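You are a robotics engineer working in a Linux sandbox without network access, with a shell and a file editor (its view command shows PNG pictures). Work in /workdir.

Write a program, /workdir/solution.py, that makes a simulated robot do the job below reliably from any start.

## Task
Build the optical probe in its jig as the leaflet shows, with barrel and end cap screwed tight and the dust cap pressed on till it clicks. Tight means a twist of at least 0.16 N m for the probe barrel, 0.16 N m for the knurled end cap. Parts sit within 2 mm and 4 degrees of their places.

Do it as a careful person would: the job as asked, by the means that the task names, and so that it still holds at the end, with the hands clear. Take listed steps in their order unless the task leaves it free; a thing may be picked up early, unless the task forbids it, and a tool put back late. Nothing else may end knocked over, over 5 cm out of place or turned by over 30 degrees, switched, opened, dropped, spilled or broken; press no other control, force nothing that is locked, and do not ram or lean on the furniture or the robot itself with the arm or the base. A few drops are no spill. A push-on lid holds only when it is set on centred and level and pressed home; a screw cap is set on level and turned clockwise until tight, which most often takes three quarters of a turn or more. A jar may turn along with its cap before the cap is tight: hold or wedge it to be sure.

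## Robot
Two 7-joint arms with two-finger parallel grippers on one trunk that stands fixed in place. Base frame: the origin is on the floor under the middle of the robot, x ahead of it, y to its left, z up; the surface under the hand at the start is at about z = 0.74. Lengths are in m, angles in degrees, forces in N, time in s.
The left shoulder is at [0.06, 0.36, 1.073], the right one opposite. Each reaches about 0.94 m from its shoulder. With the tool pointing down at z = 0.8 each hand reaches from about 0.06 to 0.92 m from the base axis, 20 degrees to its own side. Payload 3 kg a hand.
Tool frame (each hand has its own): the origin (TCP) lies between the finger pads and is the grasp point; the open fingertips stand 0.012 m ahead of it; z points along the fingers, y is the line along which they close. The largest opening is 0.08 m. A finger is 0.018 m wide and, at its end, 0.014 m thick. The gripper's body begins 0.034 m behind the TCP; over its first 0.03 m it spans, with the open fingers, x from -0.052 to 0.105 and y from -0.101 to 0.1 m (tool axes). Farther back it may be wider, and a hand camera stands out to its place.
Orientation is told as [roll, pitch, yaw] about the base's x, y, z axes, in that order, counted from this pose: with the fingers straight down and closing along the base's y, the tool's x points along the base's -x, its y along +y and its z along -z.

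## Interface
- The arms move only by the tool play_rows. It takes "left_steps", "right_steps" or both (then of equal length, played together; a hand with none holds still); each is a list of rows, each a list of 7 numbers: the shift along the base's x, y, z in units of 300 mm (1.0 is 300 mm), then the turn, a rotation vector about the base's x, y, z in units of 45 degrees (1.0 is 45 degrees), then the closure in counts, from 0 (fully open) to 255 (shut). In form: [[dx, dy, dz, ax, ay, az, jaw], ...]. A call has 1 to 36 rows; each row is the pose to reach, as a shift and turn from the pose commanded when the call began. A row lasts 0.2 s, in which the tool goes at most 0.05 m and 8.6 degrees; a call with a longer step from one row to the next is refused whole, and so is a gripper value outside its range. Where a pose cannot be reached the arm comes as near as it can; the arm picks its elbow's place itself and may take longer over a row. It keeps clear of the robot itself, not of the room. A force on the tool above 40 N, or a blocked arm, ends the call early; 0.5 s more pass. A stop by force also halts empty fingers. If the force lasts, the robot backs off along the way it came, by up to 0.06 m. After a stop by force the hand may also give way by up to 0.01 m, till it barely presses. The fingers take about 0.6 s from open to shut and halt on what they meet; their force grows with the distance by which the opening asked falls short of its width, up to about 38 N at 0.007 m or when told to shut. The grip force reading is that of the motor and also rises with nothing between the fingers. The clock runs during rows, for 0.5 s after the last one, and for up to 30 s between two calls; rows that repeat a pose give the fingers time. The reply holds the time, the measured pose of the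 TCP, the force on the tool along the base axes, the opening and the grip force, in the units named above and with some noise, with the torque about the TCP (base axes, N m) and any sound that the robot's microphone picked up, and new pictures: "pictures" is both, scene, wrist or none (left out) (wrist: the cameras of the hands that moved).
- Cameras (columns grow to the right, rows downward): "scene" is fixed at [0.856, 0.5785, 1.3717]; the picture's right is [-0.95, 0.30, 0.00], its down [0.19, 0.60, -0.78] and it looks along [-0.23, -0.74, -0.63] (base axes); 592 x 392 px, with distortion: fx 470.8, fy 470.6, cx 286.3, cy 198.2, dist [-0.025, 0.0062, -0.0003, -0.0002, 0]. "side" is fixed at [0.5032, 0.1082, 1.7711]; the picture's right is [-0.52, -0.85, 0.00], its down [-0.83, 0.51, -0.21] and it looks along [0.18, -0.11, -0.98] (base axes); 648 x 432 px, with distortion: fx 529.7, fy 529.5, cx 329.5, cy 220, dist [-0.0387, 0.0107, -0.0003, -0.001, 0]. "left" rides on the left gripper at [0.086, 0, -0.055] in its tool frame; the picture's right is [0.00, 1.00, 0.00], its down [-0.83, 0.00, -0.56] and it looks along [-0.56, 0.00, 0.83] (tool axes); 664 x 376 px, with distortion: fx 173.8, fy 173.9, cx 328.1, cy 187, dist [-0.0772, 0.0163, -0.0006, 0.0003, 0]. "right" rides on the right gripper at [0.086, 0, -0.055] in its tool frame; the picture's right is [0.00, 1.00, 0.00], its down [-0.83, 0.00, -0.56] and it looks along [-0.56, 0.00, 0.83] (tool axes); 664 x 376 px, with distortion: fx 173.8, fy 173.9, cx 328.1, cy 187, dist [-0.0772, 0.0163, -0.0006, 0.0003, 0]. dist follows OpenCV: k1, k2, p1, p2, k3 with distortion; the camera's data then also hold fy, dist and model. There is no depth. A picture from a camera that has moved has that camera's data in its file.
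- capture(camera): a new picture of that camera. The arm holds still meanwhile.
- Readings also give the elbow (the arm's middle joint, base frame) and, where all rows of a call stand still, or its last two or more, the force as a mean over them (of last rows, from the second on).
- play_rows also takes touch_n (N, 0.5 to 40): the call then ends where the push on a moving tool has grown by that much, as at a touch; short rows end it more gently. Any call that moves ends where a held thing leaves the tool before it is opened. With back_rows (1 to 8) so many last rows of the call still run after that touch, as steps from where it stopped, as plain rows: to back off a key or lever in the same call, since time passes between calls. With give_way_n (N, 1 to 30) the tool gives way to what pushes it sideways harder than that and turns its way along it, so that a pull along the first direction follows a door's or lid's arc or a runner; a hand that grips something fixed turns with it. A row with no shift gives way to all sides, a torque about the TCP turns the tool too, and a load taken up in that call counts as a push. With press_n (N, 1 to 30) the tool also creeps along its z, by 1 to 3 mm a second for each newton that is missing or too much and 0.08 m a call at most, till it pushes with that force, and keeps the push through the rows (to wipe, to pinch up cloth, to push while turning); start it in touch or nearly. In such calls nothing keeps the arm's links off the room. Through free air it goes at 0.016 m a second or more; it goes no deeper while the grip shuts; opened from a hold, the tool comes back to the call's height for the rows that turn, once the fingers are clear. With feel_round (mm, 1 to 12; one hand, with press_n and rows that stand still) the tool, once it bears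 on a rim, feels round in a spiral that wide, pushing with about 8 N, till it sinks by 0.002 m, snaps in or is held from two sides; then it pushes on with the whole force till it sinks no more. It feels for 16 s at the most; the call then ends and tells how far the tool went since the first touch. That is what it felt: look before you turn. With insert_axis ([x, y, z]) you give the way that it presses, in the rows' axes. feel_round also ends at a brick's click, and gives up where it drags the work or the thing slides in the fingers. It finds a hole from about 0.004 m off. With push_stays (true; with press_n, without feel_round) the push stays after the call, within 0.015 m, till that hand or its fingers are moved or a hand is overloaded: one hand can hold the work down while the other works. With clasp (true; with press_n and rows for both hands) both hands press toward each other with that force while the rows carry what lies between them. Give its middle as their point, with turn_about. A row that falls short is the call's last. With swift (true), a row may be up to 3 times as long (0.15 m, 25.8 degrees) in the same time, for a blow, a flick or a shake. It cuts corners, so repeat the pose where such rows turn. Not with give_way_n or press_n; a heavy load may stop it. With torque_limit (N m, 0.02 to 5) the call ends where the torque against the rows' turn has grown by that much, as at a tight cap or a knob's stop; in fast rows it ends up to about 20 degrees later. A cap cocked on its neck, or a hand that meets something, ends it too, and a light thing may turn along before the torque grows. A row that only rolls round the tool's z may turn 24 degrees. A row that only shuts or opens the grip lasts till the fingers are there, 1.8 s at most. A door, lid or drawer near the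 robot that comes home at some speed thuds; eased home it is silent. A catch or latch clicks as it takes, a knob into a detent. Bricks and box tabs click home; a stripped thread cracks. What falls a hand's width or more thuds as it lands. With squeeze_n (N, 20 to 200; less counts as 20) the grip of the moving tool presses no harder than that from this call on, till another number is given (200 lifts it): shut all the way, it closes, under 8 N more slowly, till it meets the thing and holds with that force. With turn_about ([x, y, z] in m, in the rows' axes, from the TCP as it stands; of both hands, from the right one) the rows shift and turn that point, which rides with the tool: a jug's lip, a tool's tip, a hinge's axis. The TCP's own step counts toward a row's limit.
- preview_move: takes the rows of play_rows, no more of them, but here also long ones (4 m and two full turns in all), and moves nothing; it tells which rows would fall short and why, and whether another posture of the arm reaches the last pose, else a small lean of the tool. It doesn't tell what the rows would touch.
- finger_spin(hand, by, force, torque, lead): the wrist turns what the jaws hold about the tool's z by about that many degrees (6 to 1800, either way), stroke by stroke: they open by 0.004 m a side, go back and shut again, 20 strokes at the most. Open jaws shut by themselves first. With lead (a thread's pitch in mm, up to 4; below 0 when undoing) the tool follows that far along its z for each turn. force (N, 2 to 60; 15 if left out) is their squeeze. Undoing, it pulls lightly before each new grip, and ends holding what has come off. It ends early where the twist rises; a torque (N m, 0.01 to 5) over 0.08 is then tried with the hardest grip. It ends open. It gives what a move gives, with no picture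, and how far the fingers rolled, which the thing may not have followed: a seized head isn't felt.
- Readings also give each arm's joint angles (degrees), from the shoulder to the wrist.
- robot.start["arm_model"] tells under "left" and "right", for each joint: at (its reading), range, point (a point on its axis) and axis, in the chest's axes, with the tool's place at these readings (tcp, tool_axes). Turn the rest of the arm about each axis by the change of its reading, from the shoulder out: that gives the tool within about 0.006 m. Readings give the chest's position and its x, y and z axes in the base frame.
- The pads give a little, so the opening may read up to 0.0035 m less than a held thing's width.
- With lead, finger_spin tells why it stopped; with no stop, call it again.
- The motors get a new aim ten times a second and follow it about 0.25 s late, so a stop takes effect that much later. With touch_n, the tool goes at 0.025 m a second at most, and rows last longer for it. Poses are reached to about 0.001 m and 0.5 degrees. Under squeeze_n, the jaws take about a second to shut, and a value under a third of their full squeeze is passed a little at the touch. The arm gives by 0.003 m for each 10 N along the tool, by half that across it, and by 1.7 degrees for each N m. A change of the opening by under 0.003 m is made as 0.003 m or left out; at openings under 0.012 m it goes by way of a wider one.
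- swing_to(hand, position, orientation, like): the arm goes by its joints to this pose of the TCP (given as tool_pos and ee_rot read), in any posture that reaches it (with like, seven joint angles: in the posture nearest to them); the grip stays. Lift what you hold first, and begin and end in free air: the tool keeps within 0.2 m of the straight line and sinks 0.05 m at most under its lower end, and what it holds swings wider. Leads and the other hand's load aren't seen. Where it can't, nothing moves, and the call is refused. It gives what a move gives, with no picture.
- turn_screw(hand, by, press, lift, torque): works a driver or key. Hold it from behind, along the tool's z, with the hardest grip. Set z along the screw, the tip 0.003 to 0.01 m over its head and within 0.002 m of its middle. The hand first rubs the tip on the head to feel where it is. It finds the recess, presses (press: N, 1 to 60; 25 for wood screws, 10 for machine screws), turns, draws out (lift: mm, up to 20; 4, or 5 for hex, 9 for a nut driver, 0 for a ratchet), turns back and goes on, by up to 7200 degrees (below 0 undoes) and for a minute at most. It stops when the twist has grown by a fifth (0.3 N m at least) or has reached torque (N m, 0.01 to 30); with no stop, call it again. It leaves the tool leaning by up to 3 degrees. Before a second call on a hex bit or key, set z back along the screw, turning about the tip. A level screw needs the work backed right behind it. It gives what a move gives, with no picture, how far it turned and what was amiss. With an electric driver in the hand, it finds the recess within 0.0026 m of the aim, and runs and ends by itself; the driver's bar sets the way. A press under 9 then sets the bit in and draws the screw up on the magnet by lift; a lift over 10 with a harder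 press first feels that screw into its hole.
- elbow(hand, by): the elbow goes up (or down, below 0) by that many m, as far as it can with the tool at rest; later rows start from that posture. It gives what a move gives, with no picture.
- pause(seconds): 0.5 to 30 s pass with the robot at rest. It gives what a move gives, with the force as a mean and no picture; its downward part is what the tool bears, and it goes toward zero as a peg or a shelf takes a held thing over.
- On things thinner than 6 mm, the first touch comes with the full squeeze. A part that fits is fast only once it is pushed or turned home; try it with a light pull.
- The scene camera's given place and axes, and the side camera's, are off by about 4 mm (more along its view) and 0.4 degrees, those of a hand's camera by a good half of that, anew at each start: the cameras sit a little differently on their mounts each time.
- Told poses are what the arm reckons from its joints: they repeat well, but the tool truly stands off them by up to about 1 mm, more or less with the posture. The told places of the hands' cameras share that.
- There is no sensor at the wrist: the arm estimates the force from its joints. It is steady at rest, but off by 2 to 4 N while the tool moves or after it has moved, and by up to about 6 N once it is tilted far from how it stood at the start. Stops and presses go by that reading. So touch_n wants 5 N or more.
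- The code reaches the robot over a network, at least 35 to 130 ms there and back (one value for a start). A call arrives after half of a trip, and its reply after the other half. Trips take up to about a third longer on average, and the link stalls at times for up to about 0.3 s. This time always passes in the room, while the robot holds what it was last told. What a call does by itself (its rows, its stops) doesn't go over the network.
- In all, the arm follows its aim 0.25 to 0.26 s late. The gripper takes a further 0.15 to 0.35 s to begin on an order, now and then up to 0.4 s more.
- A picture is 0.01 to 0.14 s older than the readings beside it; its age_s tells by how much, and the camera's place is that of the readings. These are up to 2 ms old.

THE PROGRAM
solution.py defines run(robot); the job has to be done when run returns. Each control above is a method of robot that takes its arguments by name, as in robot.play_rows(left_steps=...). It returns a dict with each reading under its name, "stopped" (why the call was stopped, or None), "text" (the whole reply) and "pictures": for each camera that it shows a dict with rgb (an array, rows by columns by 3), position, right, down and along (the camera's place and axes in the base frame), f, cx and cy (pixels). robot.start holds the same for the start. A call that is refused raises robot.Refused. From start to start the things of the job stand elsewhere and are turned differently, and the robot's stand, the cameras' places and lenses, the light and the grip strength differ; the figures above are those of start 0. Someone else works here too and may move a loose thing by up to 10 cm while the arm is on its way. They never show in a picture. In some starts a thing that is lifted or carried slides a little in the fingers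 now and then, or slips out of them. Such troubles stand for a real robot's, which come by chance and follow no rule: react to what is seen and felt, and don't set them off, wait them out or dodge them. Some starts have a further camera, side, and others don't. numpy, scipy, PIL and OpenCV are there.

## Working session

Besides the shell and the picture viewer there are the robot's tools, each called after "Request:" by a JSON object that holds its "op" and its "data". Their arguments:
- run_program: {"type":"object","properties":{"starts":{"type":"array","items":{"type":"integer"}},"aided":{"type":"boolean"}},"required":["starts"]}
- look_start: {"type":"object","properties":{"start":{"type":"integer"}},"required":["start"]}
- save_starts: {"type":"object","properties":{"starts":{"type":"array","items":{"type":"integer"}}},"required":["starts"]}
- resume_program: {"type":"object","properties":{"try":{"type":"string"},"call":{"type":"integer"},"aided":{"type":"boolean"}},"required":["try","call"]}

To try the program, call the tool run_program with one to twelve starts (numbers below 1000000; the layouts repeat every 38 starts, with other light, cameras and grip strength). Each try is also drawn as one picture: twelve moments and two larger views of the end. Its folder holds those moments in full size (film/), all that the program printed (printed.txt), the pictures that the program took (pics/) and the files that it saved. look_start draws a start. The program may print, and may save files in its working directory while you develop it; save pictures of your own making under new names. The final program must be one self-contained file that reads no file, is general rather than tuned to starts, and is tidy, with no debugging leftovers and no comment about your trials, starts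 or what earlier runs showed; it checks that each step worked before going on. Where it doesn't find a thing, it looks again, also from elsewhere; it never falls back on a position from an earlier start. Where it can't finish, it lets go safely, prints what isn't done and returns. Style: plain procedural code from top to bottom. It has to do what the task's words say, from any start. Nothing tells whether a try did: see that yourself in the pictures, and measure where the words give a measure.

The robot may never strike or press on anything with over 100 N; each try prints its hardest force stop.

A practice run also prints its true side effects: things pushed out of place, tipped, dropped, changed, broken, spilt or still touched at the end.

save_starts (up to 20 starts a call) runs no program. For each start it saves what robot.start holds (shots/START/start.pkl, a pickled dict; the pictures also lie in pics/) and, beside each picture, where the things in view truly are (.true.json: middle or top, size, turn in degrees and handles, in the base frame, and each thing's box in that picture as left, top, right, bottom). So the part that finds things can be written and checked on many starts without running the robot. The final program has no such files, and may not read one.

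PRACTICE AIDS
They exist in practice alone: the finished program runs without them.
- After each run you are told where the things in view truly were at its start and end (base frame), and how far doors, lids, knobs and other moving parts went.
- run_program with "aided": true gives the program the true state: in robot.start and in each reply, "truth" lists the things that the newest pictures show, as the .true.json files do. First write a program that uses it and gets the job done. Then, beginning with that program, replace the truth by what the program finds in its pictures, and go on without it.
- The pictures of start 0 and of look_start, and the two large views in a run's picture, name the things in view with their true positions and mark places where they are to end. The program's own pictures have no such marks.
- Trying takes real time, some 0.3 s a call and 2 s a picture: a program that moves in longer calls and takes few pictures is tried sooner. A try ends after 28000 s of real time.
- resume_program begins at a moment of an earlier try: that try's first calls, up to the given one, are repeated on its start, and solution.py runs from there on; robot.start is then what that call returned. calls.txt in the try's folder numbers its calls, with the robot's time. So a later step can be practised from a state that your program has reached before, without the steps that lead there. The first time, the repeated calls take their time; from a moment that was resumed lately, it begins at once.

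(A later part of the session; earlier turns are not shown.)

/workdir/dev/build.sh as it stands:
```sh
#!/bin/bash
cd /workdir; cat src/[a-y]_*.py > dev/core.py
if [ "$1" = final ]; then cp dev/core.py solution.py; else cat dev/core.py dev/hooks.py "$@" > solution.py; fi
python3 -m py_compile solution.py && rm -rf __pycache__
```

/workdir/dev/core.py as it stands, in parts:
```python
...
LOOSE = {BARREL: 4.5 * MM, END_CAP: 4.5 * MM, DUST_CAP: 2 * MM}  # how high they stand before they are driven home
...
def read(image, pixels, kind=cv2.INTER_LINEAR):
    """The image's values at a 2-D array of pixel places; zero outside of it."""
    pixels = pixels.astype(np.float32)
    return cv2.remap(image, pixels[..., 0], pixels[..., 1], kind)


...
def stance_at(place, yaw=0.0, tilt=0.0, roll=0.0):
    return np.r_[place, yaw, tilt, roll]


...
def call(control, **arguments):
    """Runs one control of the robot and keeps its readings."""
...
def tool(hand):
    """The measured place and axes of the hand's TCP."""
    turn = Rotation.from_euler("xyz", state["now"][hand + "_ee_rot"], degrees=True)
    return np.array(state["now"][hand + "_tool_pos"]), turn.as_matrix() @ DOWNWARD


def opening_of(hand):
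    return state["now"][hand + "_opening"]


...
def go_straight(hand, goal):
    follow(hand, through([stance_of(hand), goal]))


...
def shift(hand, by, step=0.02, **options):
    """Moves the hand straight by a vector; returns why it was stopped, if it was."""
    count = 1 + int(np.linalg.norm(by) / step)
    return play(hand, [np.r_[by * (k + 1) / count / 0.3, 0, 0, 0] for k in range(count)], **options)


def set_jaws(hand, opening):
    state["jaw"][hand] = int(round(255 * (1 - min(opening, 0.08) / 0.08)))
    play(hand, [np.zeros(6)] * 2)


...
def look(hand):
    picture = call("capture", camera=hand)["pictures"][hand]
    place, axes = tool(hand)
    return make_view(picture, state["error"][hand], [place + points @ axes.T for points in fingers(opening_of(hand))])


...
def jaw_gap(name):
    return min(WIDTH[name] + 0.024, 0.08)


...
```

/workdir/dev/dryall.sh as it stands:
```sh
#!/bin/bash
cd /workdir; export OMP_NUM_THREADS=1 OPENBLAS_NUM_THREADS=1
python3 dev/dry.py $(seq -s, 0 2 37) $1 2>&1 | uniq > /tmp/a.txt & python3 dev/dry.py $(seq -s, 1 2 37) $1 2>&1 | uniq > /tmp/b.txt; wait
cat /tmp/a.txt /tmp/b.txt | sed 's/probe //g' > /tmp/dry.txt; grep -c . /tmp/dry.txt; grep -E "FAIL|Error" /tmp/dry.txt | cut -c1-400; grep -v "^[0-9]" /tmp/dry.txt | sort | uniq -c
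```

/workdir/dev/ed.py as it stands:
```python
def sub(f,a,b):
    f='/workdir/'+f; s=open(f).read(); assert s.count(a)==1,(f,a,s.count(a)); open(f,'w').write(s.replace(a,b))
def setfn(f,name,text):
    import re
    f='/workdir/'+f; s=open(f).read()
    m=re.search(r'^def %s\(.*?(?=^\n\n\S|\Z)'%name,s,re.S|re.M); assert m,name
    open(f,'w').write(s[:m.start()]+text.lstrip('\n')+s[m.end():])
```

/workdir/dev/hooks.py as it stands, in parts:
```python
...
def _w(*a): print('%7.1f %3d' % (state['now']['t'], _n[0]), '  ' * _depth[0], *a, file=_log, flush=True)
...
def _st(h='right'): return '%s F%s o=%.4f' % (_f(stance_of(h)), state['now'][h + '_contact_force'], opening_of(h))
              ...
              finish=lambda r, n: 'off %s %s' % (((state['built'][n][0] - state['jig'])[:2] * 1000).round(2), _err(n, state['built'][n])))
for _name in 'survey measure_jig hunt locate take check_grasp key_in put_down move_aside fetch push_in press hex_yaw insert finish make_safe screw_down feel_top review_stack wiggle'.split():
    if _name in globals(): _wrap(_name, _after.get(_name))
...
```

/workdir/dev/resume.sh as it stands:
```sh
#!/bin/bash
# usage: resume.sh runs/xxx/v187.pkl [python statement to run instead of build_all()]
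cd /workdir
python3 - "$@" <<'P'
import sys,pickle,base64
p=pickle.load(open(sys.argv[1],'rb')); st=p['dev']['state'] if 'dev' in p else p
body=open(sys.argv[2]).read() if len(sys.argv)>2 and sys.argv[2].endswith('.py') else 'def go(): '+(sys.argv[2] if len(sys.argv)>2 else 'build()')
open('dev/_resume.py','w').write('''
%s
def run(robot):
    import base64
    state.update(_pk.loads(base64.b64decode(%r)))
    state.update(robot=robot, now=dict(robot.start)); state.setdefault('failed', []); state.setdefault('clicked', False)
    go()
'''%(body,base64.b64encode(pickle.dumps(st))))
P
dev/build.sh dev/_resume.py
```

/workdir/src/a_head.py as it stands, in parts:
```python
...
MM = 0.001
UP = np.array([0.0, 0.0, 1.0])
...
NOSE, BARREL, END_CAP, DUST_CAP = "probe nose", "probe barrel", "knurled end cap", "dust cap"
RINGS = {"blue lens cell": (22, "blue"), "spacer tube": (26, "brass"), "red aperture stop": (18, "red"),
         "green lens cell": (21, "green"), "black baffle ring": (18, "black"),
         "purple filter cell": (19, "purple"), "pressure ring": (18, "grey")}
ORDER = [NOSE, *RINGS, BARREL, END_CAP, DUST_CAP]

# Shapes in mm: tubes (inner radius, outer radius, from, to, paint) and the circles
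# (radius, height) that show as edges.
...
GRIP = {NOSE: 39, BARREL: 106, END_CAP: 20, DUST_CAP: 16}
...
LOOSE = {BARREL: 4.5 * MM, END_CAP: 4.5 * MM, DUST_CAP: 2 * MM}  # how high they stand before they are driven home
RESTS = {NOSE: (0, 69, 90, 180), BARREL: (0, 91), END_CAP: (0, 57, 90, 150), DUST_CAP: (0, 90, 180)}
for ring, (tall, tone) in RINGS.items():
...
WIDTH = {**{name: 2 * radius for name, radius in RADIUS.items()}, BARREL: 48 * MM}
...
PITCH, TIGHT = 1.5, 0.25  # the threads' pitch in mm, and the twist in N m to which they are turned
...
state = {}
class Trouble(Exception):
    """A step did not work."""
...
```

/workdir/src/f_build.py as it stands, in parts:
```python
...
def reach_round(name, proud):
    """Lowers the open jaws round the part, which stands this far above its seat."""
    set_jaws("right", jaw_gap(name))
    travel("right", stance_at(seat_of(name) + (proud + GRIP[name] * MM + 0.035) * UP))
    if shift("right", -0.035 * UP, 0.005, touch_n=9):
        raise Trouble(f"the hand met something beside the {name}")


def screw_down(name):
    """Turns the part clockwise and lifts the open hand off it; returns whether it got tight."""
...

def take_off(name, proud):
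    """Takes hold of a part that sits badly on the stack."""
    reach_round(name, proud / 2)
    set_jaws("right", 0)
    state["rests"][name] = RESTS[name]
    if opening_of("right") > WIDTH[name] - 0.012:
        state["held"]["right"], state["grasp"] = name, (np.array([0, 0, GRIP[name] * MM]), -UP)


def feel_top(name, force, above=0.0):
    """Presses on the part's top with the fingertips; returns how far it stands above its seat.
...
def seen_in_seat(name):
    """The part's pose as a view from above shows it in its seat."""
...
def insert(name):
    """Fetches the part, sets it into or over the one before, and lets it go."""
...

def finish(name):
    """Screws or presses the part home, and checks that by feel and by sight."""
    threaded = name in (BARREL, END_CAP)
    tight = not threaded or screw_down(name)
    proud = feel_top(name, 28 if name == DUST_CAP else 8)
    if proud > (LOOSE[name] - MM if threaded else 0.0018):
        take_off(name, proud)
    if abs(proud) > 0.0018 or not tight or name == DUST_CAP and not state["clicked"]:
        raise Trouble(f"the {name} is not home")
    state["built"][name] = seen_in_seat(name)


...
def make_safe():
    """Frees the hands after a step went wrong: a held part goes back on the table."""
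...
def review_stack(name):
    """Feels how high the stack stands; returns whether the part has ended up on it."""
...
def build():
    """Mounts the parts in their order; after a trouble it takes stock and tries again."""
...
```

```bash
cd /workdir; python3 - <<'E'
import sys; sys.path.insert(0,'dev')
from ed import *
setfn('src/f_build.py','take_off','''def take_off(name, proud):
    """Takes hold of a part that sits badly on the stack, and undoes it if it has a thread."""
    reach_round(name, proud / 2)
    if name in THREADED:
        call("finger_spin", hand="right", by=-1500, force=25, torque=2 * TIGHT, lead=-PITCH)
    set_jaws("right", 0)
    state["rests"][name] = RESTS[name]
    if opening_of("right") > WIDTH[name] - 0.012:
        state["held"]["right"], state["grasp"] = name, (np.array([0, 0, GRIP[name] * MM]), -UP)
''')
setfn('src/f_build.py','finish','''def finish(name):
    """Screws or presses the part home, and checks that by feel and by sight."""
    tight = name not in THREADED or screw_down(name)
    proud = feel_top(name, 28 if name == DUST_CAP else 8)
    if proud > 0.0018 and not (name == DUST_CAP and state["clicked"]):
        take_off(name, proud)
    if abs(proud) > 0.0018 or not tight or name == DUST_CAP and not state["clicked"]:
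        raise Trouble(f"the {name} is not home")
    state["built"][name] = seen_in_seat(name)
''')
sub('src/a_head.py','ORDER = [NOSE, *RINGS, BARREL, END_CAP, DUST_CAP]\n','ORDER = [NOSE, *RINGS, BARREL, END_CAP, DUST_CAP]\nTHREADED = (BARREL, END_CAP)\n')
E
cat > dev/go.py <<'E'
def go():
    finish(BARREL); del state['built'][BARREL]
    take_off(BARREL, 0.002); _w('TOOK', state['held'], _st()); look('right'); make_safe()
    _w('REVIEW', review_stack(BARREL), len(state['built']))
    insert(BARREL); finish(BARREL); insert(END_CAP); finish(END_CAP); del state['built'][END_CAP]
    take_off(END_CAP, 0.002); _w('TOOK', state['held'], _st()); look('right'); make_safe()
    _w('REVIEW', review_stack(END_CAP), len(state['built']))
    build()
E
ls runs/030_start5/s*.pkl | tr '\n' ' '; dev/resume.sh runs/030_start5/s403.pkl dev/go.py
```

```text
runs/030_start5/s047.pkl runs/030_start5/s071.pkl runs/030_start5/s079.pkl runs/030_start5/s090.pkl runs/030_start5/s105.pkl runs/030_start5/s118.pkl runs/030_start5/s127.pkl runs/030_start5/s142.pkl runs/030_start5/s145.pkl runs/030_start5/s151.pkl runs/030_start5/s171.pkl runs/030_start5/s174.pkl runs/030_start5/s180.pkl runs/030_start5/s196.pkl runs/030_start5/s199.pkl runs/030_start5/s205.pkl runs/030_start5/s245.pkl runs/030_start5/s248.pkl runs/030_start5/s254.pkl runs/030_start5/s271.pkl runs/030_start5/s277.pkl runs/030_start5/s283.pkl runs/030_start5/s306.pkl runs/030_start5/s309.pkl runs/030_start5/s320.pkl runs/030_start5/s335.pkl runs/030_start5/s343.pkl runs/030_start5/s354.pkl runs/030_start5/s392.pkl runs/030_start5/s398.pkl runs/030_start5/s403.pkl runs/030_start5/s421.pkl runs/030_start5/s440.pkl runs/030_start5/s452.pkl runs/030_start5/s461.pkl runs/030_start5/s477.pkl runs/030_start5/s480.pkl runs/030_start5/s498.pkl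 runs/030_start5/s514.pkl runs/030_start5/s526.pkl runs/030_start5/s527.pkl runs/030_start5/s528.pkl runs/030_start5/s529.pkl runs/030_start5/s530.pkl runs/030_start5/s531.pkl runs/030_start5/s532.pkl runs/030_start5/s533.pkl runs/030_start5/s534.pkl runs/030_start5/s535.pkl 
```

Request:
{"op": "resume_program", "data": {"try": "030_start5", "call": 403, "aided": true}}

```text
start 5: the program crashed; ended at 876 s after 19 calls; force stops 0; side effects: op barrel is still touched; picture: runs/031_start5/film.png
truly, at the start (base frame, m): probe nose middle [0.762, -0.193, 0.764], turned -114.0 degrees; blue lens cell middle [0.541, -0.175, 0.751], turned -26.0 degrees; spacer tube middle [0.644, 0.013, 0.753], turned -132.0 degrees; red aperture stop middle [0.764, -0.328, 0.749], turned 120.0 degrees; green lens cell middle [0.595, 0.24, 0.75], turned 42.0 degrees; black baffle ring middle [0.447, -0.203, 0.749], turned -37.0 degrees; purple filter cell middle [0.804, -0.038, 0.749], turned 125.0 degrees; pressure ring middle [0.483, -0.069, 0.749], turned 141.0 degrees; probe barrel middle [0.817, 0.186, 0.765], turned 104.0 degrees; knurled end cap middle [0.681, -0.408, 0.757], turned 77.0 degrees; dust cap middle [0.681, 0.123, 0.75], turned -37.0 degrees
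truly, at the end (base frame, m): probe nose middle [0.66, -0.15, 0.777], turned -88.0 degrees; blue lens cell middle [0.66, -0.15, 0.806], turned -29.0 degrees; spacer tube middle [0.66, -0.15, 0.824], turned -131.0 degrees; red aperture stop middle [0.66, -0.15, 0.84], turned 121.0 degrees; green lens cell middle [0.66, -0.15, 0.853], turned 49.0 degrees; black baffle ring middle [0.66, -0.15, 0.867], turned -41.0 degrees; purple filter cell middle [0.66, -0.15, 0.879], turned 119.0 degrees; pressure ring middle [0.66, -0.15, 0.892], turned 142.0 degrees; probe barrel middle [0.66, -0.15, 0.854], turned -67.0 degrees; knurled end cap middle [0.681, -0.408, 0.757], turned 77.0 degrees; dust cap middle [0.681, 0.123, 0.75], turned -37.0 degrees; probe leaflet middle [0.977, -0.13, 0.873], turned -90.0 degrees
Traceback (most recent call last):
  File "solution.py", line 1420, in run
    go()
    ~~^^
  File "solution.py", line 1409, in go
    take_off(BARREL, 0.002); _w('TOOK', state['held'], _st()); look('right'); make_safe()
                                                                              ~~~~~~~~~^^
  File "solution.py", line 1362, in w
    try: r = fn(*a, **k)
             ~~^^^^^^^^^
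  File "solution.py", line 1280, in make_safe
    put_down(hand, target)
    ~~~~~~~~^^^^^^^^^^^^^^
  File "solution.py", line 1362, in w
    try: r = fn(*a, **k)
             ~~^^^^^^^^^
  File "solution.py", line 1044, in put_down
    travel(hand, raised(stance, 0.012))
    ~~~~~~^^^^^^^^^^^^^^^^^^^^^^^^^^^^^
  File "solution.py", line 783, in travel
    go_round(hand, goal)
    ~~~~~~~~^^^^^^^^^^^^
  File "solution.py", line 776, in go_round
    raise Trouble(f"there is no free way for the {hand} hand")
<run_path>.Trouble: there is no free way for the right hand
```

```bash
cd /workdir; cat runs/031_start5/log.txt | sed -E 's/ +/ /g' | cut -c1-330
```

```text
 695.1 0 finish probe barrel
 695.1 0 screw_down probe barrel
 763.3 4 spin 900.0 7 [0.6599 -0.1504 0.8993 -0.5021 0.4 0.3] F[0.7, -0.7, -0.6] o=0.0713
 789.2 5 ! finger_spin the twist at the wrist rose to the torque asked for 
 789.2 5 spin 165.0 4 [0.66 -0.1508 0.8991 64 -0.5 0.4] F[1.5, -0.4, -1.6] o=0.0713
 791.1 7 -> True 
 791.1 7 feel_top probe barrel 8
 793.6 9 press 8 12
 796.5 10 -> None [0.6601 -0.1489 0.9219 64 -0.1 0] F[0.1, -0.4, 7.2] o=0.0306
 797.5 11 -> -0.0001 
 800.2 13 -> None off [ 0.41 -0.34] truth err [-1.2 -0.5 0.5] tilt 0/0
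 874.1 17 spin -960.0 6 [0.659 -0.1509 0.9022 -119.8 -0.5 0.6] F[1.4, 0.5, -0.7] o=0.0735
 876.0 18 TOOK {'right': 'probe barrel'} [0.6592 -0.151 0.9023 -119.8 -0.5 0.5] F[1.8, 0.1, -0.7] o=0.0484
 876.0 19 make_safe
 876.0 19 put_down right [0.57 -0.32 0.846 -85.52 -0 0]
 876.0 19 NO ROUTE right [0.6592 -0.151 0.9023 -119.8 -0.5 0.5] [0.57 -0.32 0.858 -85.52 0 0] [-1. -1. -1. 0.08 0.106]
 876.0 19 TROUBLE there is no free way for the right hand
```

```bash
cd /workdir; grep -h " spin " runs/0{1,2,3}*/log.txt | awk '{print $4, $9}' | tr '\n' ';' | cut -c1-900; python3 - <<'E'
import sys; sys.path.insert(0,'dev')
from ed import *
setfn('src/f_build.py','screw_down','''def spin(name, by, torque):
    """Turns the part on its thread, clockwise if `by` is above 0; returns whether the twist was reached."""
    for _ in range(3 if by > 0 else 1):
        stopped = call("finger_spin", hand="right", by=by, force=25, torque=torque,
                       lead=PITCH if by > 0 else -PITCH)["stopped"]
        if stopped:
            break
    set_jaws("right", jaw_gap(name))
    go_straight("right", stance_at(tool("right")[0]))
    return "torque asked" in (stopped or "")


def screw_down(name):
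    """Screws the part down and lifts the open hand off it; returns whether it got tight."""
    reach_round(name, LOOSE[name])
    tight = spin(name, 900, TIGHT)
    shift("right", 0.035 * UP)
    return tight
''')
sub('src/f_build.py','''        call("finger_spin", hand="right", by=-1500, force=25, torque=2 * TIGHT, lead=-PITCH)
''','''        spin(name, -1500, 2 * TIGHT)
''')
E
dev/resume.sh runs/030_start5/s403.pkl dev/go.py
```

```text
{'stopped': [0.4201,;{'stopped': wrist;{'stopped': [0.42,;{'stopped': wrist;1010.0 248.9;64.0 -12.5;1010.0 249.8;64.0 -12.7;900.0 0;181.0 49.7;900.0 -0.8998;177.0 51.2;900.0 -0.1005;170.0 50.7;900.0 -0.8044;170.0 51.6;900.0 -0.4007;162.0 53.4;900.0 -0.6984;178.0 48.3;900.0 0.2002;170.0 51.8;900.0 -0.5998;177.0 51.4;900.0 -0.5;172.0 61.9;900.0 -0.9003;166.0 52.2;900.0 0.0939;171.0 49.5;900.0 -0.701;161.0 52.7;900.0 -0.5021;165.0 64;-960.0 -119.8;
```

Request:
{"op": "resume_program", "data": {"try": "030_start5", "call": 403, "aided": true}}

```text
start 5: the program crashed; ended at 880 s after 22 calls; force stops 0; side effects: op barrel is still touched; picture: runs/032_start5/film.png
truly, at the start (base frame, m): probe nose middle [0.762, -0.193, 0.764], turned -114.0 degrees; blue lens cell middle [0.541, -0.175, 0.751], turned -26.0 degrees; spacer tube middle [0.644, 0.013, 0.753], turned -132.0 degrees; red aperture stop middle [0.764, -0.328, 0.749], turned 120.0 degrees; green lens cell middle [0.595, 0.24, 0.75], turned 42.0 degrees; black baffle ring middle [0.447, -0.203, 0.749], turned -37.0 degrees; purple filter cell middle [0.804, -0.038, 0.749], turned 125.0 degrees; pressure ring middle [0.483, -0.069, 0.749], turned 141.0 degrees; probe barrel middle [0.817, 0.186, 0.765], turned 104.0 degrees;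 knurled end cap middle [0.681, -0.408, 0.757], turned 77.0 degrees; dust cap middle [0.681, 0.123, 0.75], turned -37.0 degrees
truly, at the end (base frame, m): probe nose middle [0.66, -0.15, 0.776], turned -88.0 degrees; purple filter cell middle [0.66, -0.15, 0.879], turned 117.0 degrees; pressure ring middle [0.66, -0.15, 0.892], turned 137.0 degrees; probe barrel middle [0.66, -0.15, 0.854], turned -60.0 degrees; knurled end cap middle [0.681, -0.408, 0.757], turned 77.0 degrees; dust cap middle [0.681, 0.123, 0.75], turned -37.0 degrees; probe leaflet middle [0.977, -0.13, 0.873], turned -90.0 degrees
Traceback (most recent call last):
  File "solution.py", line 1428, in run
    go()
    ~~^^
  File "solution.py", line 1417, in go
    take_off(BARREL, 0.002); _w('TOOK', state['held'], _st()); look('right'); make_safe()
                                                                              ~~~~~~~~~^^
  File "solution.py", line 1370, in w
    try: r = fn(*a, **k)
             ~~^^^^^^^^^
  File "solution.py", line 1288, in make_safe
    put_down(hand, target)
    ~~~~~~~~^^^^^^^^^^^^^^
  File "solution.py", line 1370, in w
    try: r = fn(*a, **k)
             ~~^^^^^^^^^
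  File "solution.py", line 1044, in put_down
    travel(hand, raised(stance, 0.012))
    ~~~~~~^^^^^^^^^^^^^^^^^^^^^^^^^^^^^
  File "solution.py", line 783, in travel
    go_round(hand, goal)
    ~~~~~~~~^^^^^^^^^^^^
  File "solution.py", line 776, in go_round
    raise Trouble(f"there is no free way for the {hand} hand")
<run_path>.Trouble: there is no free way for the right hand
```

```bash
cd /workdir; tail -9 runs/032_start5/log.txt | sed -E 's/ +/ /g' | cut -c1-330
```

```text
 799.8 11 -> None [0.66 -0.149 0.9219 -0.0998 -0.1 0.1] F[0.5, -2.2, 6.9] o=0.0301
 800.8 12 -> -0.0001 
 802.2 14 -> None off [ 0.25 -0.24] truth err [-1.4 -0.4 0.5] tilt 0/0
 875.4 18 spin -960.0 6 [0.6598 -0.1501 0.9028 -120 -0.5 0.5] F[1.2, 0.1, 0.0] o=0.0739
 880.0 21 TOOK {'right': 'probe barrel'} [0.6599 -0.1502 0.9028 -91.7 -0.5 0.3] F[2.7, -0.2, -0.4] o=0.0488
 880.0 22 make_safe
 880.0 22 put_down right [0.57 -0.32 0.846 -85.52 -0 0]
 880.0 22 NO ROUTE right [0.6599 -0.1502 0.9028 -91.7 -0.5 0.3] [0.57 -0.32 0.858 -85.52 0 0] [-1. 0.031 0.069 0.085 0.106]
 880.0 22 TROUBLE there is no free way for the right hand
```

```bash
cd /workdir; python3 - <<'E'
import sys; sys.path.insert(0,'dev')
from ed import *
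sub('src/f_build.py','''            break
    set_jaws("right", jaw_gap(name))
    go_straight''','''            break
    joints = state["now"]["right_joint angles"]
    state["yaw"]["right"] = joints[0] + joints[2] - joints[6]  # the wrist may have rolled past half a turn
    set_jaws("right", jaw_gap(name))
    go_straight''')
E
dev/resume.sh runs/030_start5/s403.pkl dev/go.py
```

```text
(no output)
```

Request:
{"op": "resume_program", "data": {"try": "030_start5", "call": 403, "aided": true}}

```text
start 5: the program crashed; ended at 891 s after 24 calls; force stops 0; side effects: op barrel is still touched; picture: runs/033_start5/film.png
truly, at the start (base frame, m): probe nose middle [0.762, -0.193, 0.764], turned -114.0 degrees; blue lens cell middle [0.541, -0.175, 0.751], turned -26.0 degrees; spacer tube middle [0.644, 0.013, 0.753], turned -132.0 degrees; red aperture stop middle [0.764, -0.328, 0.749], turned 120.0 degrees; green lens cell middle [0.595, 0.24, 0.75], turned 42.0 degrees; black baffle ring middle [0.447, -0.203, 0.749], turned -37.0 degrees; purple filter cell middle [0.804, -0.038, 0.749], turned 125.0 degrees; pressure ring middle [0.483, -0.069, 0.749], turned 141.0 degrees; probe barrel middle [0.817, 0.186, 0.765], turned 104.0 degrees; knurled end cap middle [0.681, -0.408, 0.757], turned 77.0 degrees; dust cap middle [0.681, 0.123, 0.75], turned -37.0 degrees
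truly, at the end (base frame, m): probe nose middle [0.631, 0.04, 0.765], turned -84.0 degrees; pressure ring middle [0.632, 0.042, 0.88], turned 143.0 degrees; probe barrel middle [0.631, 0.041, 0.843], turned -58.0 degrees; knurled end cap middle [0.681, -0.408, 0.757], turned 77.0 degrees; dust cap middle [0.681, 0.123, 0.75], turned -37.0 degrees; probe leaflet middle [0.977, -0.13, 0.873], turned -90.0 degrees
Traceback (most recent call last):
  File "solution.py", line 1430, in run
    go()
    ~~^^
  File "solution.py", line 1419, in go
    take_off(BARREL, 0.002); _w('TOOK', state['held'], _st()); look('right'); make_safe()
                                                                              ~~~~~~~~~^^
  File "solution.py", line 1372, in w
    try: r = fn(*a, **k)
             ~~^^^^^^^^^
  File "solution.py", line 1290, in make_safe
    put_down(hand, target)
    ~~~~~~~~^^^^^^^^^^^^^^
  File "solution.py", line 1372, in w
    try: r = fn(*a, **k)
             ~~^^^^^^^^^
  File "solution.py", line 1044, in put_down
    travel(hand, raised(stance, 0.012))
    ~~~~~~^^^^^^^^^^^^^^^^^^^^^^^^^^^^^
  File "solution.py", line 783, in travel
    go_round(hand, goal)
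    ~~~~~~~~^^^^^^^^^^^^
  File "solution.py", line 777, in go_round
    follow(hand, stances)
    ~~~~~~^^^^^^^^^^^^^^^
  File "solution.py", line 727, in follow
    raise Trouble(f"the {hand} hand did not get there ({stopped or 'out of reach'})")
<run_path>.Trouble: the right hand did not get there (out of reach)
```

```bash
cd /workdir; tail -7 runs/033_start5/log.txt | sed -E 's/ +/ /g' | cut -c1-330; ls runs/033_start5; tail -8 runs/033_start5/calls.txt
```

```text
 800.8 12 -> -0.0001 
 802.1 14 -> None off [ 0.2 -0.26] truth err [-1.4 -0.4 0.5] tilt 0/0
 876.1 18 spin -960.0 6 [0.6591 -0.1503 0.9031 -119.6 -0.7 0.6] F[0.9, -0.6, -0.1] o=0.0739
 887.2 22 TOOK {'right': 'probe barrel'} [0.6595 -0.1499 0.9028 0.1005 -0.1 0.3] F[0.8, -1.4, 0.3] o=0.0488
 887.2 23 make_safe
 887.2 23 put_down right [0.63 0.04 0.846 5.059 -0 0]
 891.3 24 TROUBLE the right hand did not get there (out of reach)
calls.txt
film
film.png
log.txt
pics
printed.txt
s000.pkl
s023.pkl
solution.py
v014.pkl
v023.pkl
420 807.6 s play_rows
421 876.1 s finger_spin
422 877.1 s play_rows
423 882.0 s play_rows
424 885.4 s play_rows
425 887.2 s play_rows
426 887.3 s capture
427 891.3 s play_rows
```

View /workdir/runs/033_start5/film.png

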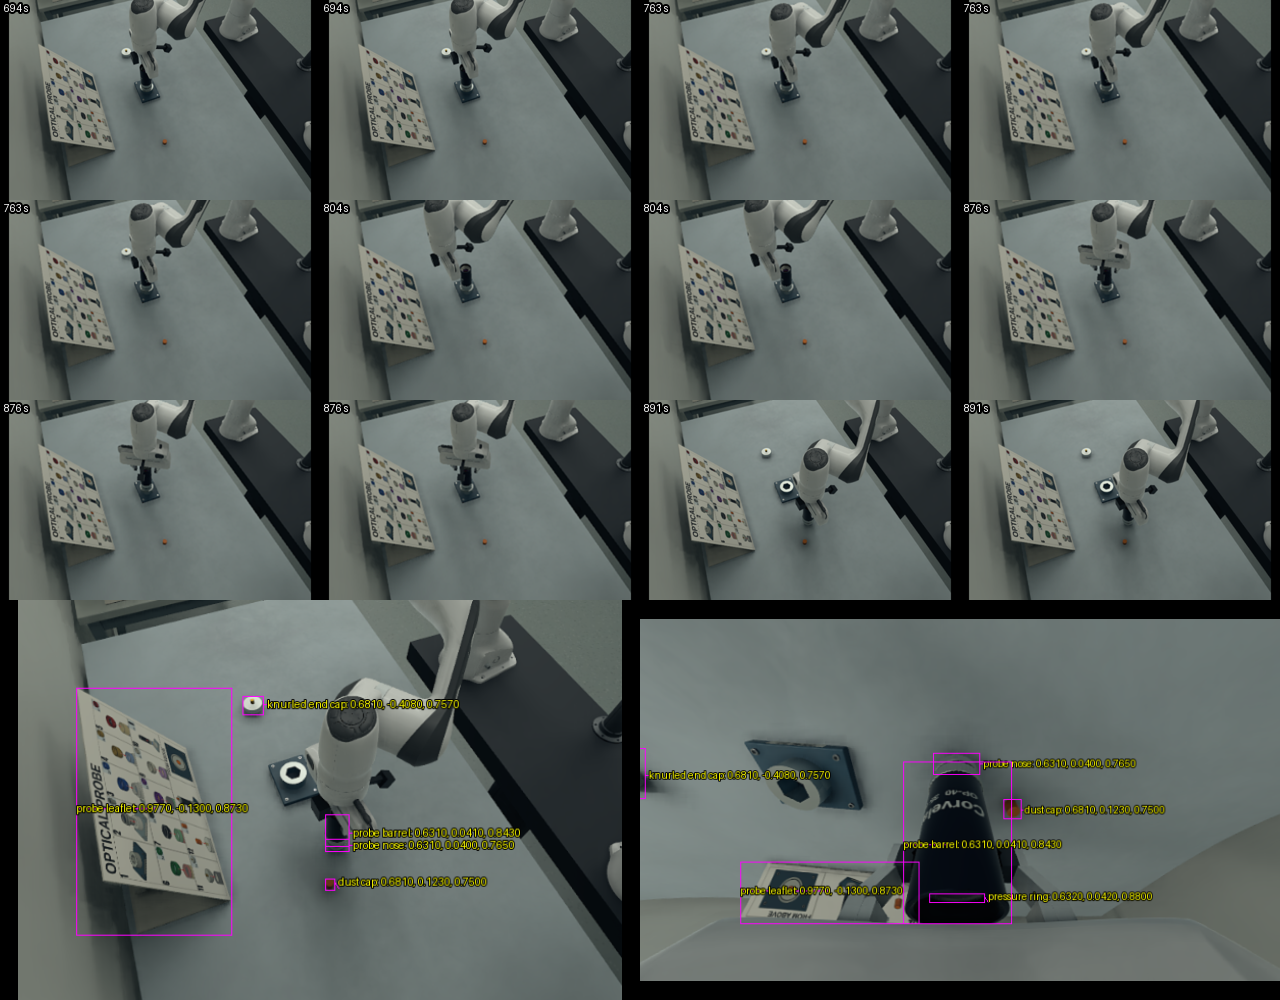

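```bash
cd /workdir; python3 - <<'E'
import sys,re; sys.path.insert(0,'dev')
from ed import *
setfn('src/f_build.py','spin','')
setfn('src/f_build.py','screw_down','''def screw(name, sense):
    """Screws the part down (sense 1) or backs it off (-1) and lifts the open hand; returns whether it got tight."""
    reach_round(name, LOOSE[name])
    for _ in range(2 + sense):
        stopped = call("finger_spin", hand="right", by=900 * sense, force=25, torque=TIGHT if sense > 0 else 2 * TIGHT,
                       lead=PITCH * sense)["stopped"]
        if stopped:
            break
    joints = state["now"]["right_joint angles"]
    state["yaw"]["right"] = joints[0] + joints[2] - joints[6]  # the wrist may have rolled past half a turn
    set_jaws("right", jaw_gap(name))
    shift("right", 0.035 * UP)
    go_straight("right", stance_at(tool("right")[0]))
    return "torque asked" in (stopped or "")
''')
setfn('src/f_build.py','take_off','''def take_off(name, proud):
    """Takes hold of a part that sits loosely and badly on the stack."""
    reach_round(name, proud / 2)
    set_jaws("right", 0)
    state["rests"][name] = RESTS[name]
    if opening_of("right") > WIDTH[name] - 0.012:
        state["held"]["right"], state["grasp"] = name, (np.array([0, 0, GRIP[name] * MM]), -UP)
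''')
setfn('src/f_build.py','finish','''def finish(name):
    """Screws or presses the part home, and checks that by feel and by sight."""
    tight = name in THREADED and screw(name, 1)
    proud = feel_top(name, 28 if name == DUST_CAP else 8)
    fast = state["clicked"] if name == DUST_CAP else tight
    if abs(proud) < HOME and (fast or name not in LOOSE):
        state["built"][name] = seen_in_seat(name)
        return
    if tight and proud > HOME:
        screw(name, -1)
    elif not fast and proud > max(HOME, LOOSE.get(name, 0) - MM):
        take_off(name, proud)
    raise Trouble(f"the {name} is not home")
''')
sub('src/a_head.py','RESTS = {NOSE','HOME = 1.8 * MM  # how far from its seat a part may be felt to stand\nRESTS = {NOSE')
s=open('src/f_build.py').read(); s=re.sub(r'\n{4,}','\n\n\n',s); open('src/f_build.py','w').write(s)
sub('dev/hooks.py','screw_down feel_top','screw take_off feel_top')
E
cat > dev/go.py <<'E'
def go():
    finish(BARREL); del state['built'][BARREL]
    screw(BARREL, -1); make_safe()
    _w('REVIEW', review_stack(BARREL), len(state['built']))
    finish(BARREL); insert(END_CAP); finish(END_CAP); del state['built'][END_CAP]
    screw(END_CAP, -1); make_safe()
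    _w('REVIEW', review_stack(END_CAP), len(state['built']))
    finish(END_CAP)
    build()
E
grep -n "def " src/f_build.py | tr '\n' ' '; dev/resume.sh runs/030_start5/s403.pkl dev/go.py
```

```text
5:def seat_of(name): 15:def plumb_tilt(): 20:def bring_over(name, yaw, gap): 31:def left_to_go(name): 35:def press(force, rows, **options): 39:def push_in(name, short): 51:def hex_yaw(): 60:def key_in(): 75:def reach_round(name, proud): 83:def screw(name, sense): 99:def take_off(name, proud): 108:def feel_top(name, force, above=0.0): 127:def seen_in_seat(name): 136:def insert(name): 149:def finish(name): 164:def clear_round_jig(name): 172:def make_safe(): 188:def review_stack(name): 205:def build(): 225:def run(robot): 
```

Request:
{"op": "resume_program", "data": {"try": "030_start5", "call": 403, "aided": true}}

```text
start 5: the program ran to its end; ended at 1354 s after 130 calls; force stops 0; side effects: none; picture: runs/034_start5/film.png
truly, at the start (base frame, m): probe nose middle [0.762, -0.193, 0.764], turned -114.0 degrees; blue lens cell middle [0.541, -0.175, 0.751], turned -26.0 degrees; spacer tube middle [0.644, 0.013, 0.753], turned -132.0 degrees; red aperture stop middle [0.764, -0.328, 0.749], turned 120.0 degrees; green lens cell middle [0.595, 0.24, 0.75], turned 42.0 degrees; black baffle ring middle [0.447, -0.203, 0.749], turned -37.0 degrees; purple filter cell middle [0.804, -0.038, 0.749], turned 125.0 degrees; pressure ring middle [0.483, -0.069, 0.749], turned 141.0 degrees; probe barrel middle [0.817, 0.186, 0.765], turned 104.0 degrees; knurled end cap middle [0.681, -0.408, 0.757], turned 77.0 degrees; dust cap middle [0.681, 0.123, 0.75], turned -37.0 degrees
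truly, at the end (base frame, m): probe nose middle [0.66, -0.15, 0.776], turned -90.0 degrees; probe barrel middle [0.66, -0.15, 0.85], turned 56.0 degrees; knurled end cap middle [0.66, -0.15, 0.919], turned 80.0 degrees; dust cap middle [0.66, -0.15, 0.934], turned -31.0 degrees; probe leaflet middle [0.977, -0.13, 0.873], turned -90.0 degrees
```

```bash
cd /workdir; grep -E "spin|REVIEW|screw|-> -?0\.0|snap|TROU" runs/034_start5/log.txt | sed -E 's/ +/ /g' | cut -c1-130; (time dev/dryall.sh) 2>&1 | tail -45 | cut -c1-150
```

```text
 695.1 0 screw probe barrel 1
 763.3 4 spin 900.0 7 [0.6601 -0.1504 0.899 0.0986 0.2 0.4] F[1.0, -0.8, -0.6] o=0.0713
 789.5 5 ! finger_spin the twist at the wrist rose to the torque asked for 
 789.5 5 spin 171.0 4 [0.66 -0.1508 0.8991 62.4 -0.5 -0.2] F[1.5, 0.0, -0.1] o=0.0719
 800.8 12 -> 0.0001 
 802.1 14 screw probe barrel -1
 875.6 18 spin -900.0 6 [0.6601 -0.1507 0.9068 -179.8 -0.6 0.2] F[1.5, -0.1, -1.2] o=0.0739
 896.9 27 -> 0.0038 
 896.9 27 REVIEW True 8
 896.9 27 screw probe barrel 1
 974.4 31 ! finger_spin the twist at the wrist rose to the torque asked for 
 974.4 31 spin 856.0 8 [0.66 -0.1504 0.8979 58.2 -0.7 0.1] F[1.8, -0.8, -0.5] o=0.0739
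 985.5 38 -> -0.0001 
 1017.1 62 screw knurled end cap 1
 1085.5 66 spin 900.0 7 [0.6592 -0.1503 0.9234 -0.8979 0.6 -0.2] F[1.1, -1.3, -2.3] o=0.0748
 1111.6 67 ! finger_spin the twist at the wrist rose to the torque asked for 
 1111.6 67 spin 165.0 4 [0.6607 -0.1496 0.9225 51.5 0.6 0.4] F[2.7, -0.3, -1.1] o=0.0748
 1122.8 74 -> 0.0004 
 1124.2 76 screw knurled end cap -1
 1198.5 80 spin -900.0 6 [0.6598 -0.1498 0.9301 -179.6 0.2 0.2] F[1.8, -0.3, 0.3] o=0.0746
 1219.5 89 -> 0.0038 
 1219.5 89 REVIEW True 9
 1219.5 89 screw knurled end cap 1
 1298.5 93 ! finger_spin the twist at the wrist rose to the torque asked for 
 1298.5 93 spin 863.0 8 [0.6608 -0.1511 0.9238 58.3 0.1 0] F[1.1, 0.4, 0.1] o=0.0748
 1309.8 100 -> 0.0002 
 1341.3 122 ! play_rows {'heard': 'snap'}
 1352.8 128 -> 0.0003 
40
KeyError: 'place'
KeyError: 'place'
      2                                                                     ~~~~^^^^^^^^^
      2                                    ^^^^^^^^^^^^^^^^^^^^^^^^^^^^^^^^^
      2                                    for score, pose in found if pose)[1]
      2                            ~~~~~~~^^^^^^^^^^^^^^^^^^^^^^^^^^^^^^^^^^^^^^^^^^^^^^^^^^^^^^^^^^^^^^^^^^
      2                      ~~~^^^^^^^^^^^^^^^^^^^^^^^^^^^^^^^^^^^^^^^^^^^^^^^^^^^
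      2     fetch(n); log.pop()
      2     pose = locate(name)
      2     return max(found, key=lambda one: one[0], default=(0, None))
      4     state["loose"][name] = best_of((score * len(outline(name, pose, view["place"])[0]) ** 0.3, pose)
      2     t=time.time(); l=dry(s,int(sys.argv[2])+s if len(sys.argv)>2 else None); print(s,state['jig'][:2],'%.0fs'%(time.time()-t),*l,flush=True)
      2     ~~~~~^^^
      2   File "/workdir/dev/core.py", line 1100, in fetch
      2   File "/workdir/dev/core.py", line 356, in best_of
      2   File "/workdir/dev/core.py", line 897, in <genexpr>
      2   File "/workdir/dev/core.py", line 897, in locate
      2   File "/workdir/dev/dry.py", line 38, in dry
      2   File "/workdir/dev/dry.py", line 47, in <module>
      2 KeyError: 'place'
      2 Traceback (most recent call last):

real	0m14.111s
user	0m26.147s
sys	0m0.428s
```

```bash
cd /workdir; cat dev/dry.py dev/dryall.sh
```

```text
import sys,time; sys.path.insert(0,'/workdir/dev')
from data import *
import core
def dry(s,shake=None,verbose=False):
    T=truth(s); log=[]
    setup('s%d'%s); state['jig']=np.array([round((J[s][0]-.01)*20)/20+.01,round(J[s][1]*20)/20,BOSS_TOP])
    now={}
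    for h in SIDE: now.update({h+'_tool_pos':PARKING[h].copy(),h+'_ee_rot':np.zeros(3),h+'_opening':0.08})
    core.keep_elbow_up=lambda h:None
    state.update(now=now,failed=[],yaw={h:0 for h in SIDE},jaw={h:0 for h in SIDE},error={h:np.zeros(6) for h in SIDE})
    for n in ORDER:
        t=T[n]; state['loose'][n]=resting(n,t['centre'],leaning(t['yaw'],91) if n==BARREL else UP)
    rng=np.random.default_rng(shake)
    def call(control,**a):
        for h in SIDE:
            if h+'_steps' in a:
                r=np.array(a[h+'_steps'][-1]); now[h+'_tool_pos']=now[h+'_tool_pos']+r[:3]*.3
                now[h+'_ee_rot']=(Rotation.from_rotvec(r[3:6]*45,degrees=True)*Rotation.from_euler('xyz',now[h+'_ee_rot'],degrees=True)).as_euler('xyz',degrees=True)
                now[h+'_opening']=0.08*(1-r[6]/255) if r[6]<255 else WIDTH[state['cur']]-.001
        return {'stopped':None}
    core.call=call; core.look=lambda h:{}; core.update_map=lambda v,*a:None; core.best_shift=lambda v,n,p,*a:(1,p); core.seen_in_hand=lambda h,v,g:g
    def take(h,n,st):
        state['cur']=n; _take(h,n,st); log.append('%s:%s%.0f/%.0f'%(n[:8],h[0],st[3],st[4]))
    def put_down(h,st):
        n=state['held'][h]; travel(h,raised(st,0.012)); shift(h,-0.012*UP); pose=held_pose(h)
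        tilt = min(RESTS[n], key=lambda tilt: abs(tilt - angle_between(pose[1], UP)) - 30 * (tilt == 0))
        let_go(h, hull_of(n, pose)[:, 2].max() + 0.03 - tool(h)[0][2]); state['loose'][n]=resting(n, middle(n, pose), leaning(bearing(pose[1]), tilt))
        log[-1]+='>(%.2f %.2f %.0f/%.0f %d)'%(st[0],st[1],st[3],st[4],tilt)
    core.take=take; core.put_down=put_down; core.search=lambda v,n,pl,t:(1,state['loose'][n])
    try:
        for n in ORDER:
            clear_round_jig(n)
            if shake is not None and rng.random()<0.3:
                for _ in range(100):
                    d=rng.uniform(0.03,0.1)*heading(rng.uniform(0,360)); pose=(state['loose'][n][0]+d,state['loose'][n][1])
                    if distances(hull_of(n,pose),{k:v for k,v in {**state['loose'],**state['built']}.items() if k!=n}).min()>0.012 and 0.36<middle(n,pose)[0]<0.9:
                        state['loose'][n]=pose; log.append('[%s moved to %.2f %.2f]'%(n[:8],*middle(n,pose)[:2])); break
            fetch(n); log.pop()
            bring_over(n,0,0.012); shift('right',-(0.012+SINK[n]*MM)*UP); let_go('right',0.03)
            pose=(seat_of(n),UP); look_at(top_of(n,pose),0.1); state['built'][n]=pose
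        go_round('right',stance_at(PARKING['right']))
    except Trouble as t: log.append('FAIL at %s: %s'%(n,t)); log.append('| at %s axis %.0f leaf %s'%(middle(n,state['loose'][n])[:2],bearing(state['loose'][n][1]),np.array(state['leaflet'])) if n in state['loose'] else str(stance_of('right')))
    return log
_take=core.take
if __name__=='__main__':
    for s in (range(38) if sys.argv[1]=='all' else map(int,sys.argv[1].split(','))):
        t=time.time(); l=dry(s,int(sys.argv[2])+s if len(sys.argv)>2 else None); print(s,state['jig'][:2],'%.0fs'%(time.time()-t),*l,flush=True)
#!/bin/bash
cd /workdir; export OMP_NUM_THREADS=1 OPENBLAS_NUM_THREADS=1
python3 dev/dry.py $(seq -s, 0 2 37) $1 2>&1 | uniq > /tmp/a.txt & python3 dev/dry.py $(seq -s, 1 2 37) $1 2>&1 | uniq > /tmp/b.txt; wait
cat /tmp/a.txt /tmp/b.txt | sed 's/probe //g' > /tmp/dry.txt; grep -c . /tmp/dry.txt; grep -E "FAIL|Error" /tmp/dry.txt | cut -c1-400; grep -v "^[0-9]" /tmp/dry.txt | sort | uniq -c
```

```bash
cd /workdir; sed -i "s/core.look=lambda h:{};/core.look=lambda h:{'place':tool(h)[0]+0.1*UP};/" dev/dry.py; dev/build.sh; (time timeout 570 dev/dryall.sh) 2>&1 | tail -20 | cut -c1-300
```

```text
38

real	6m19.832s
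user	12m26.058s
sys	0m0.527s
```

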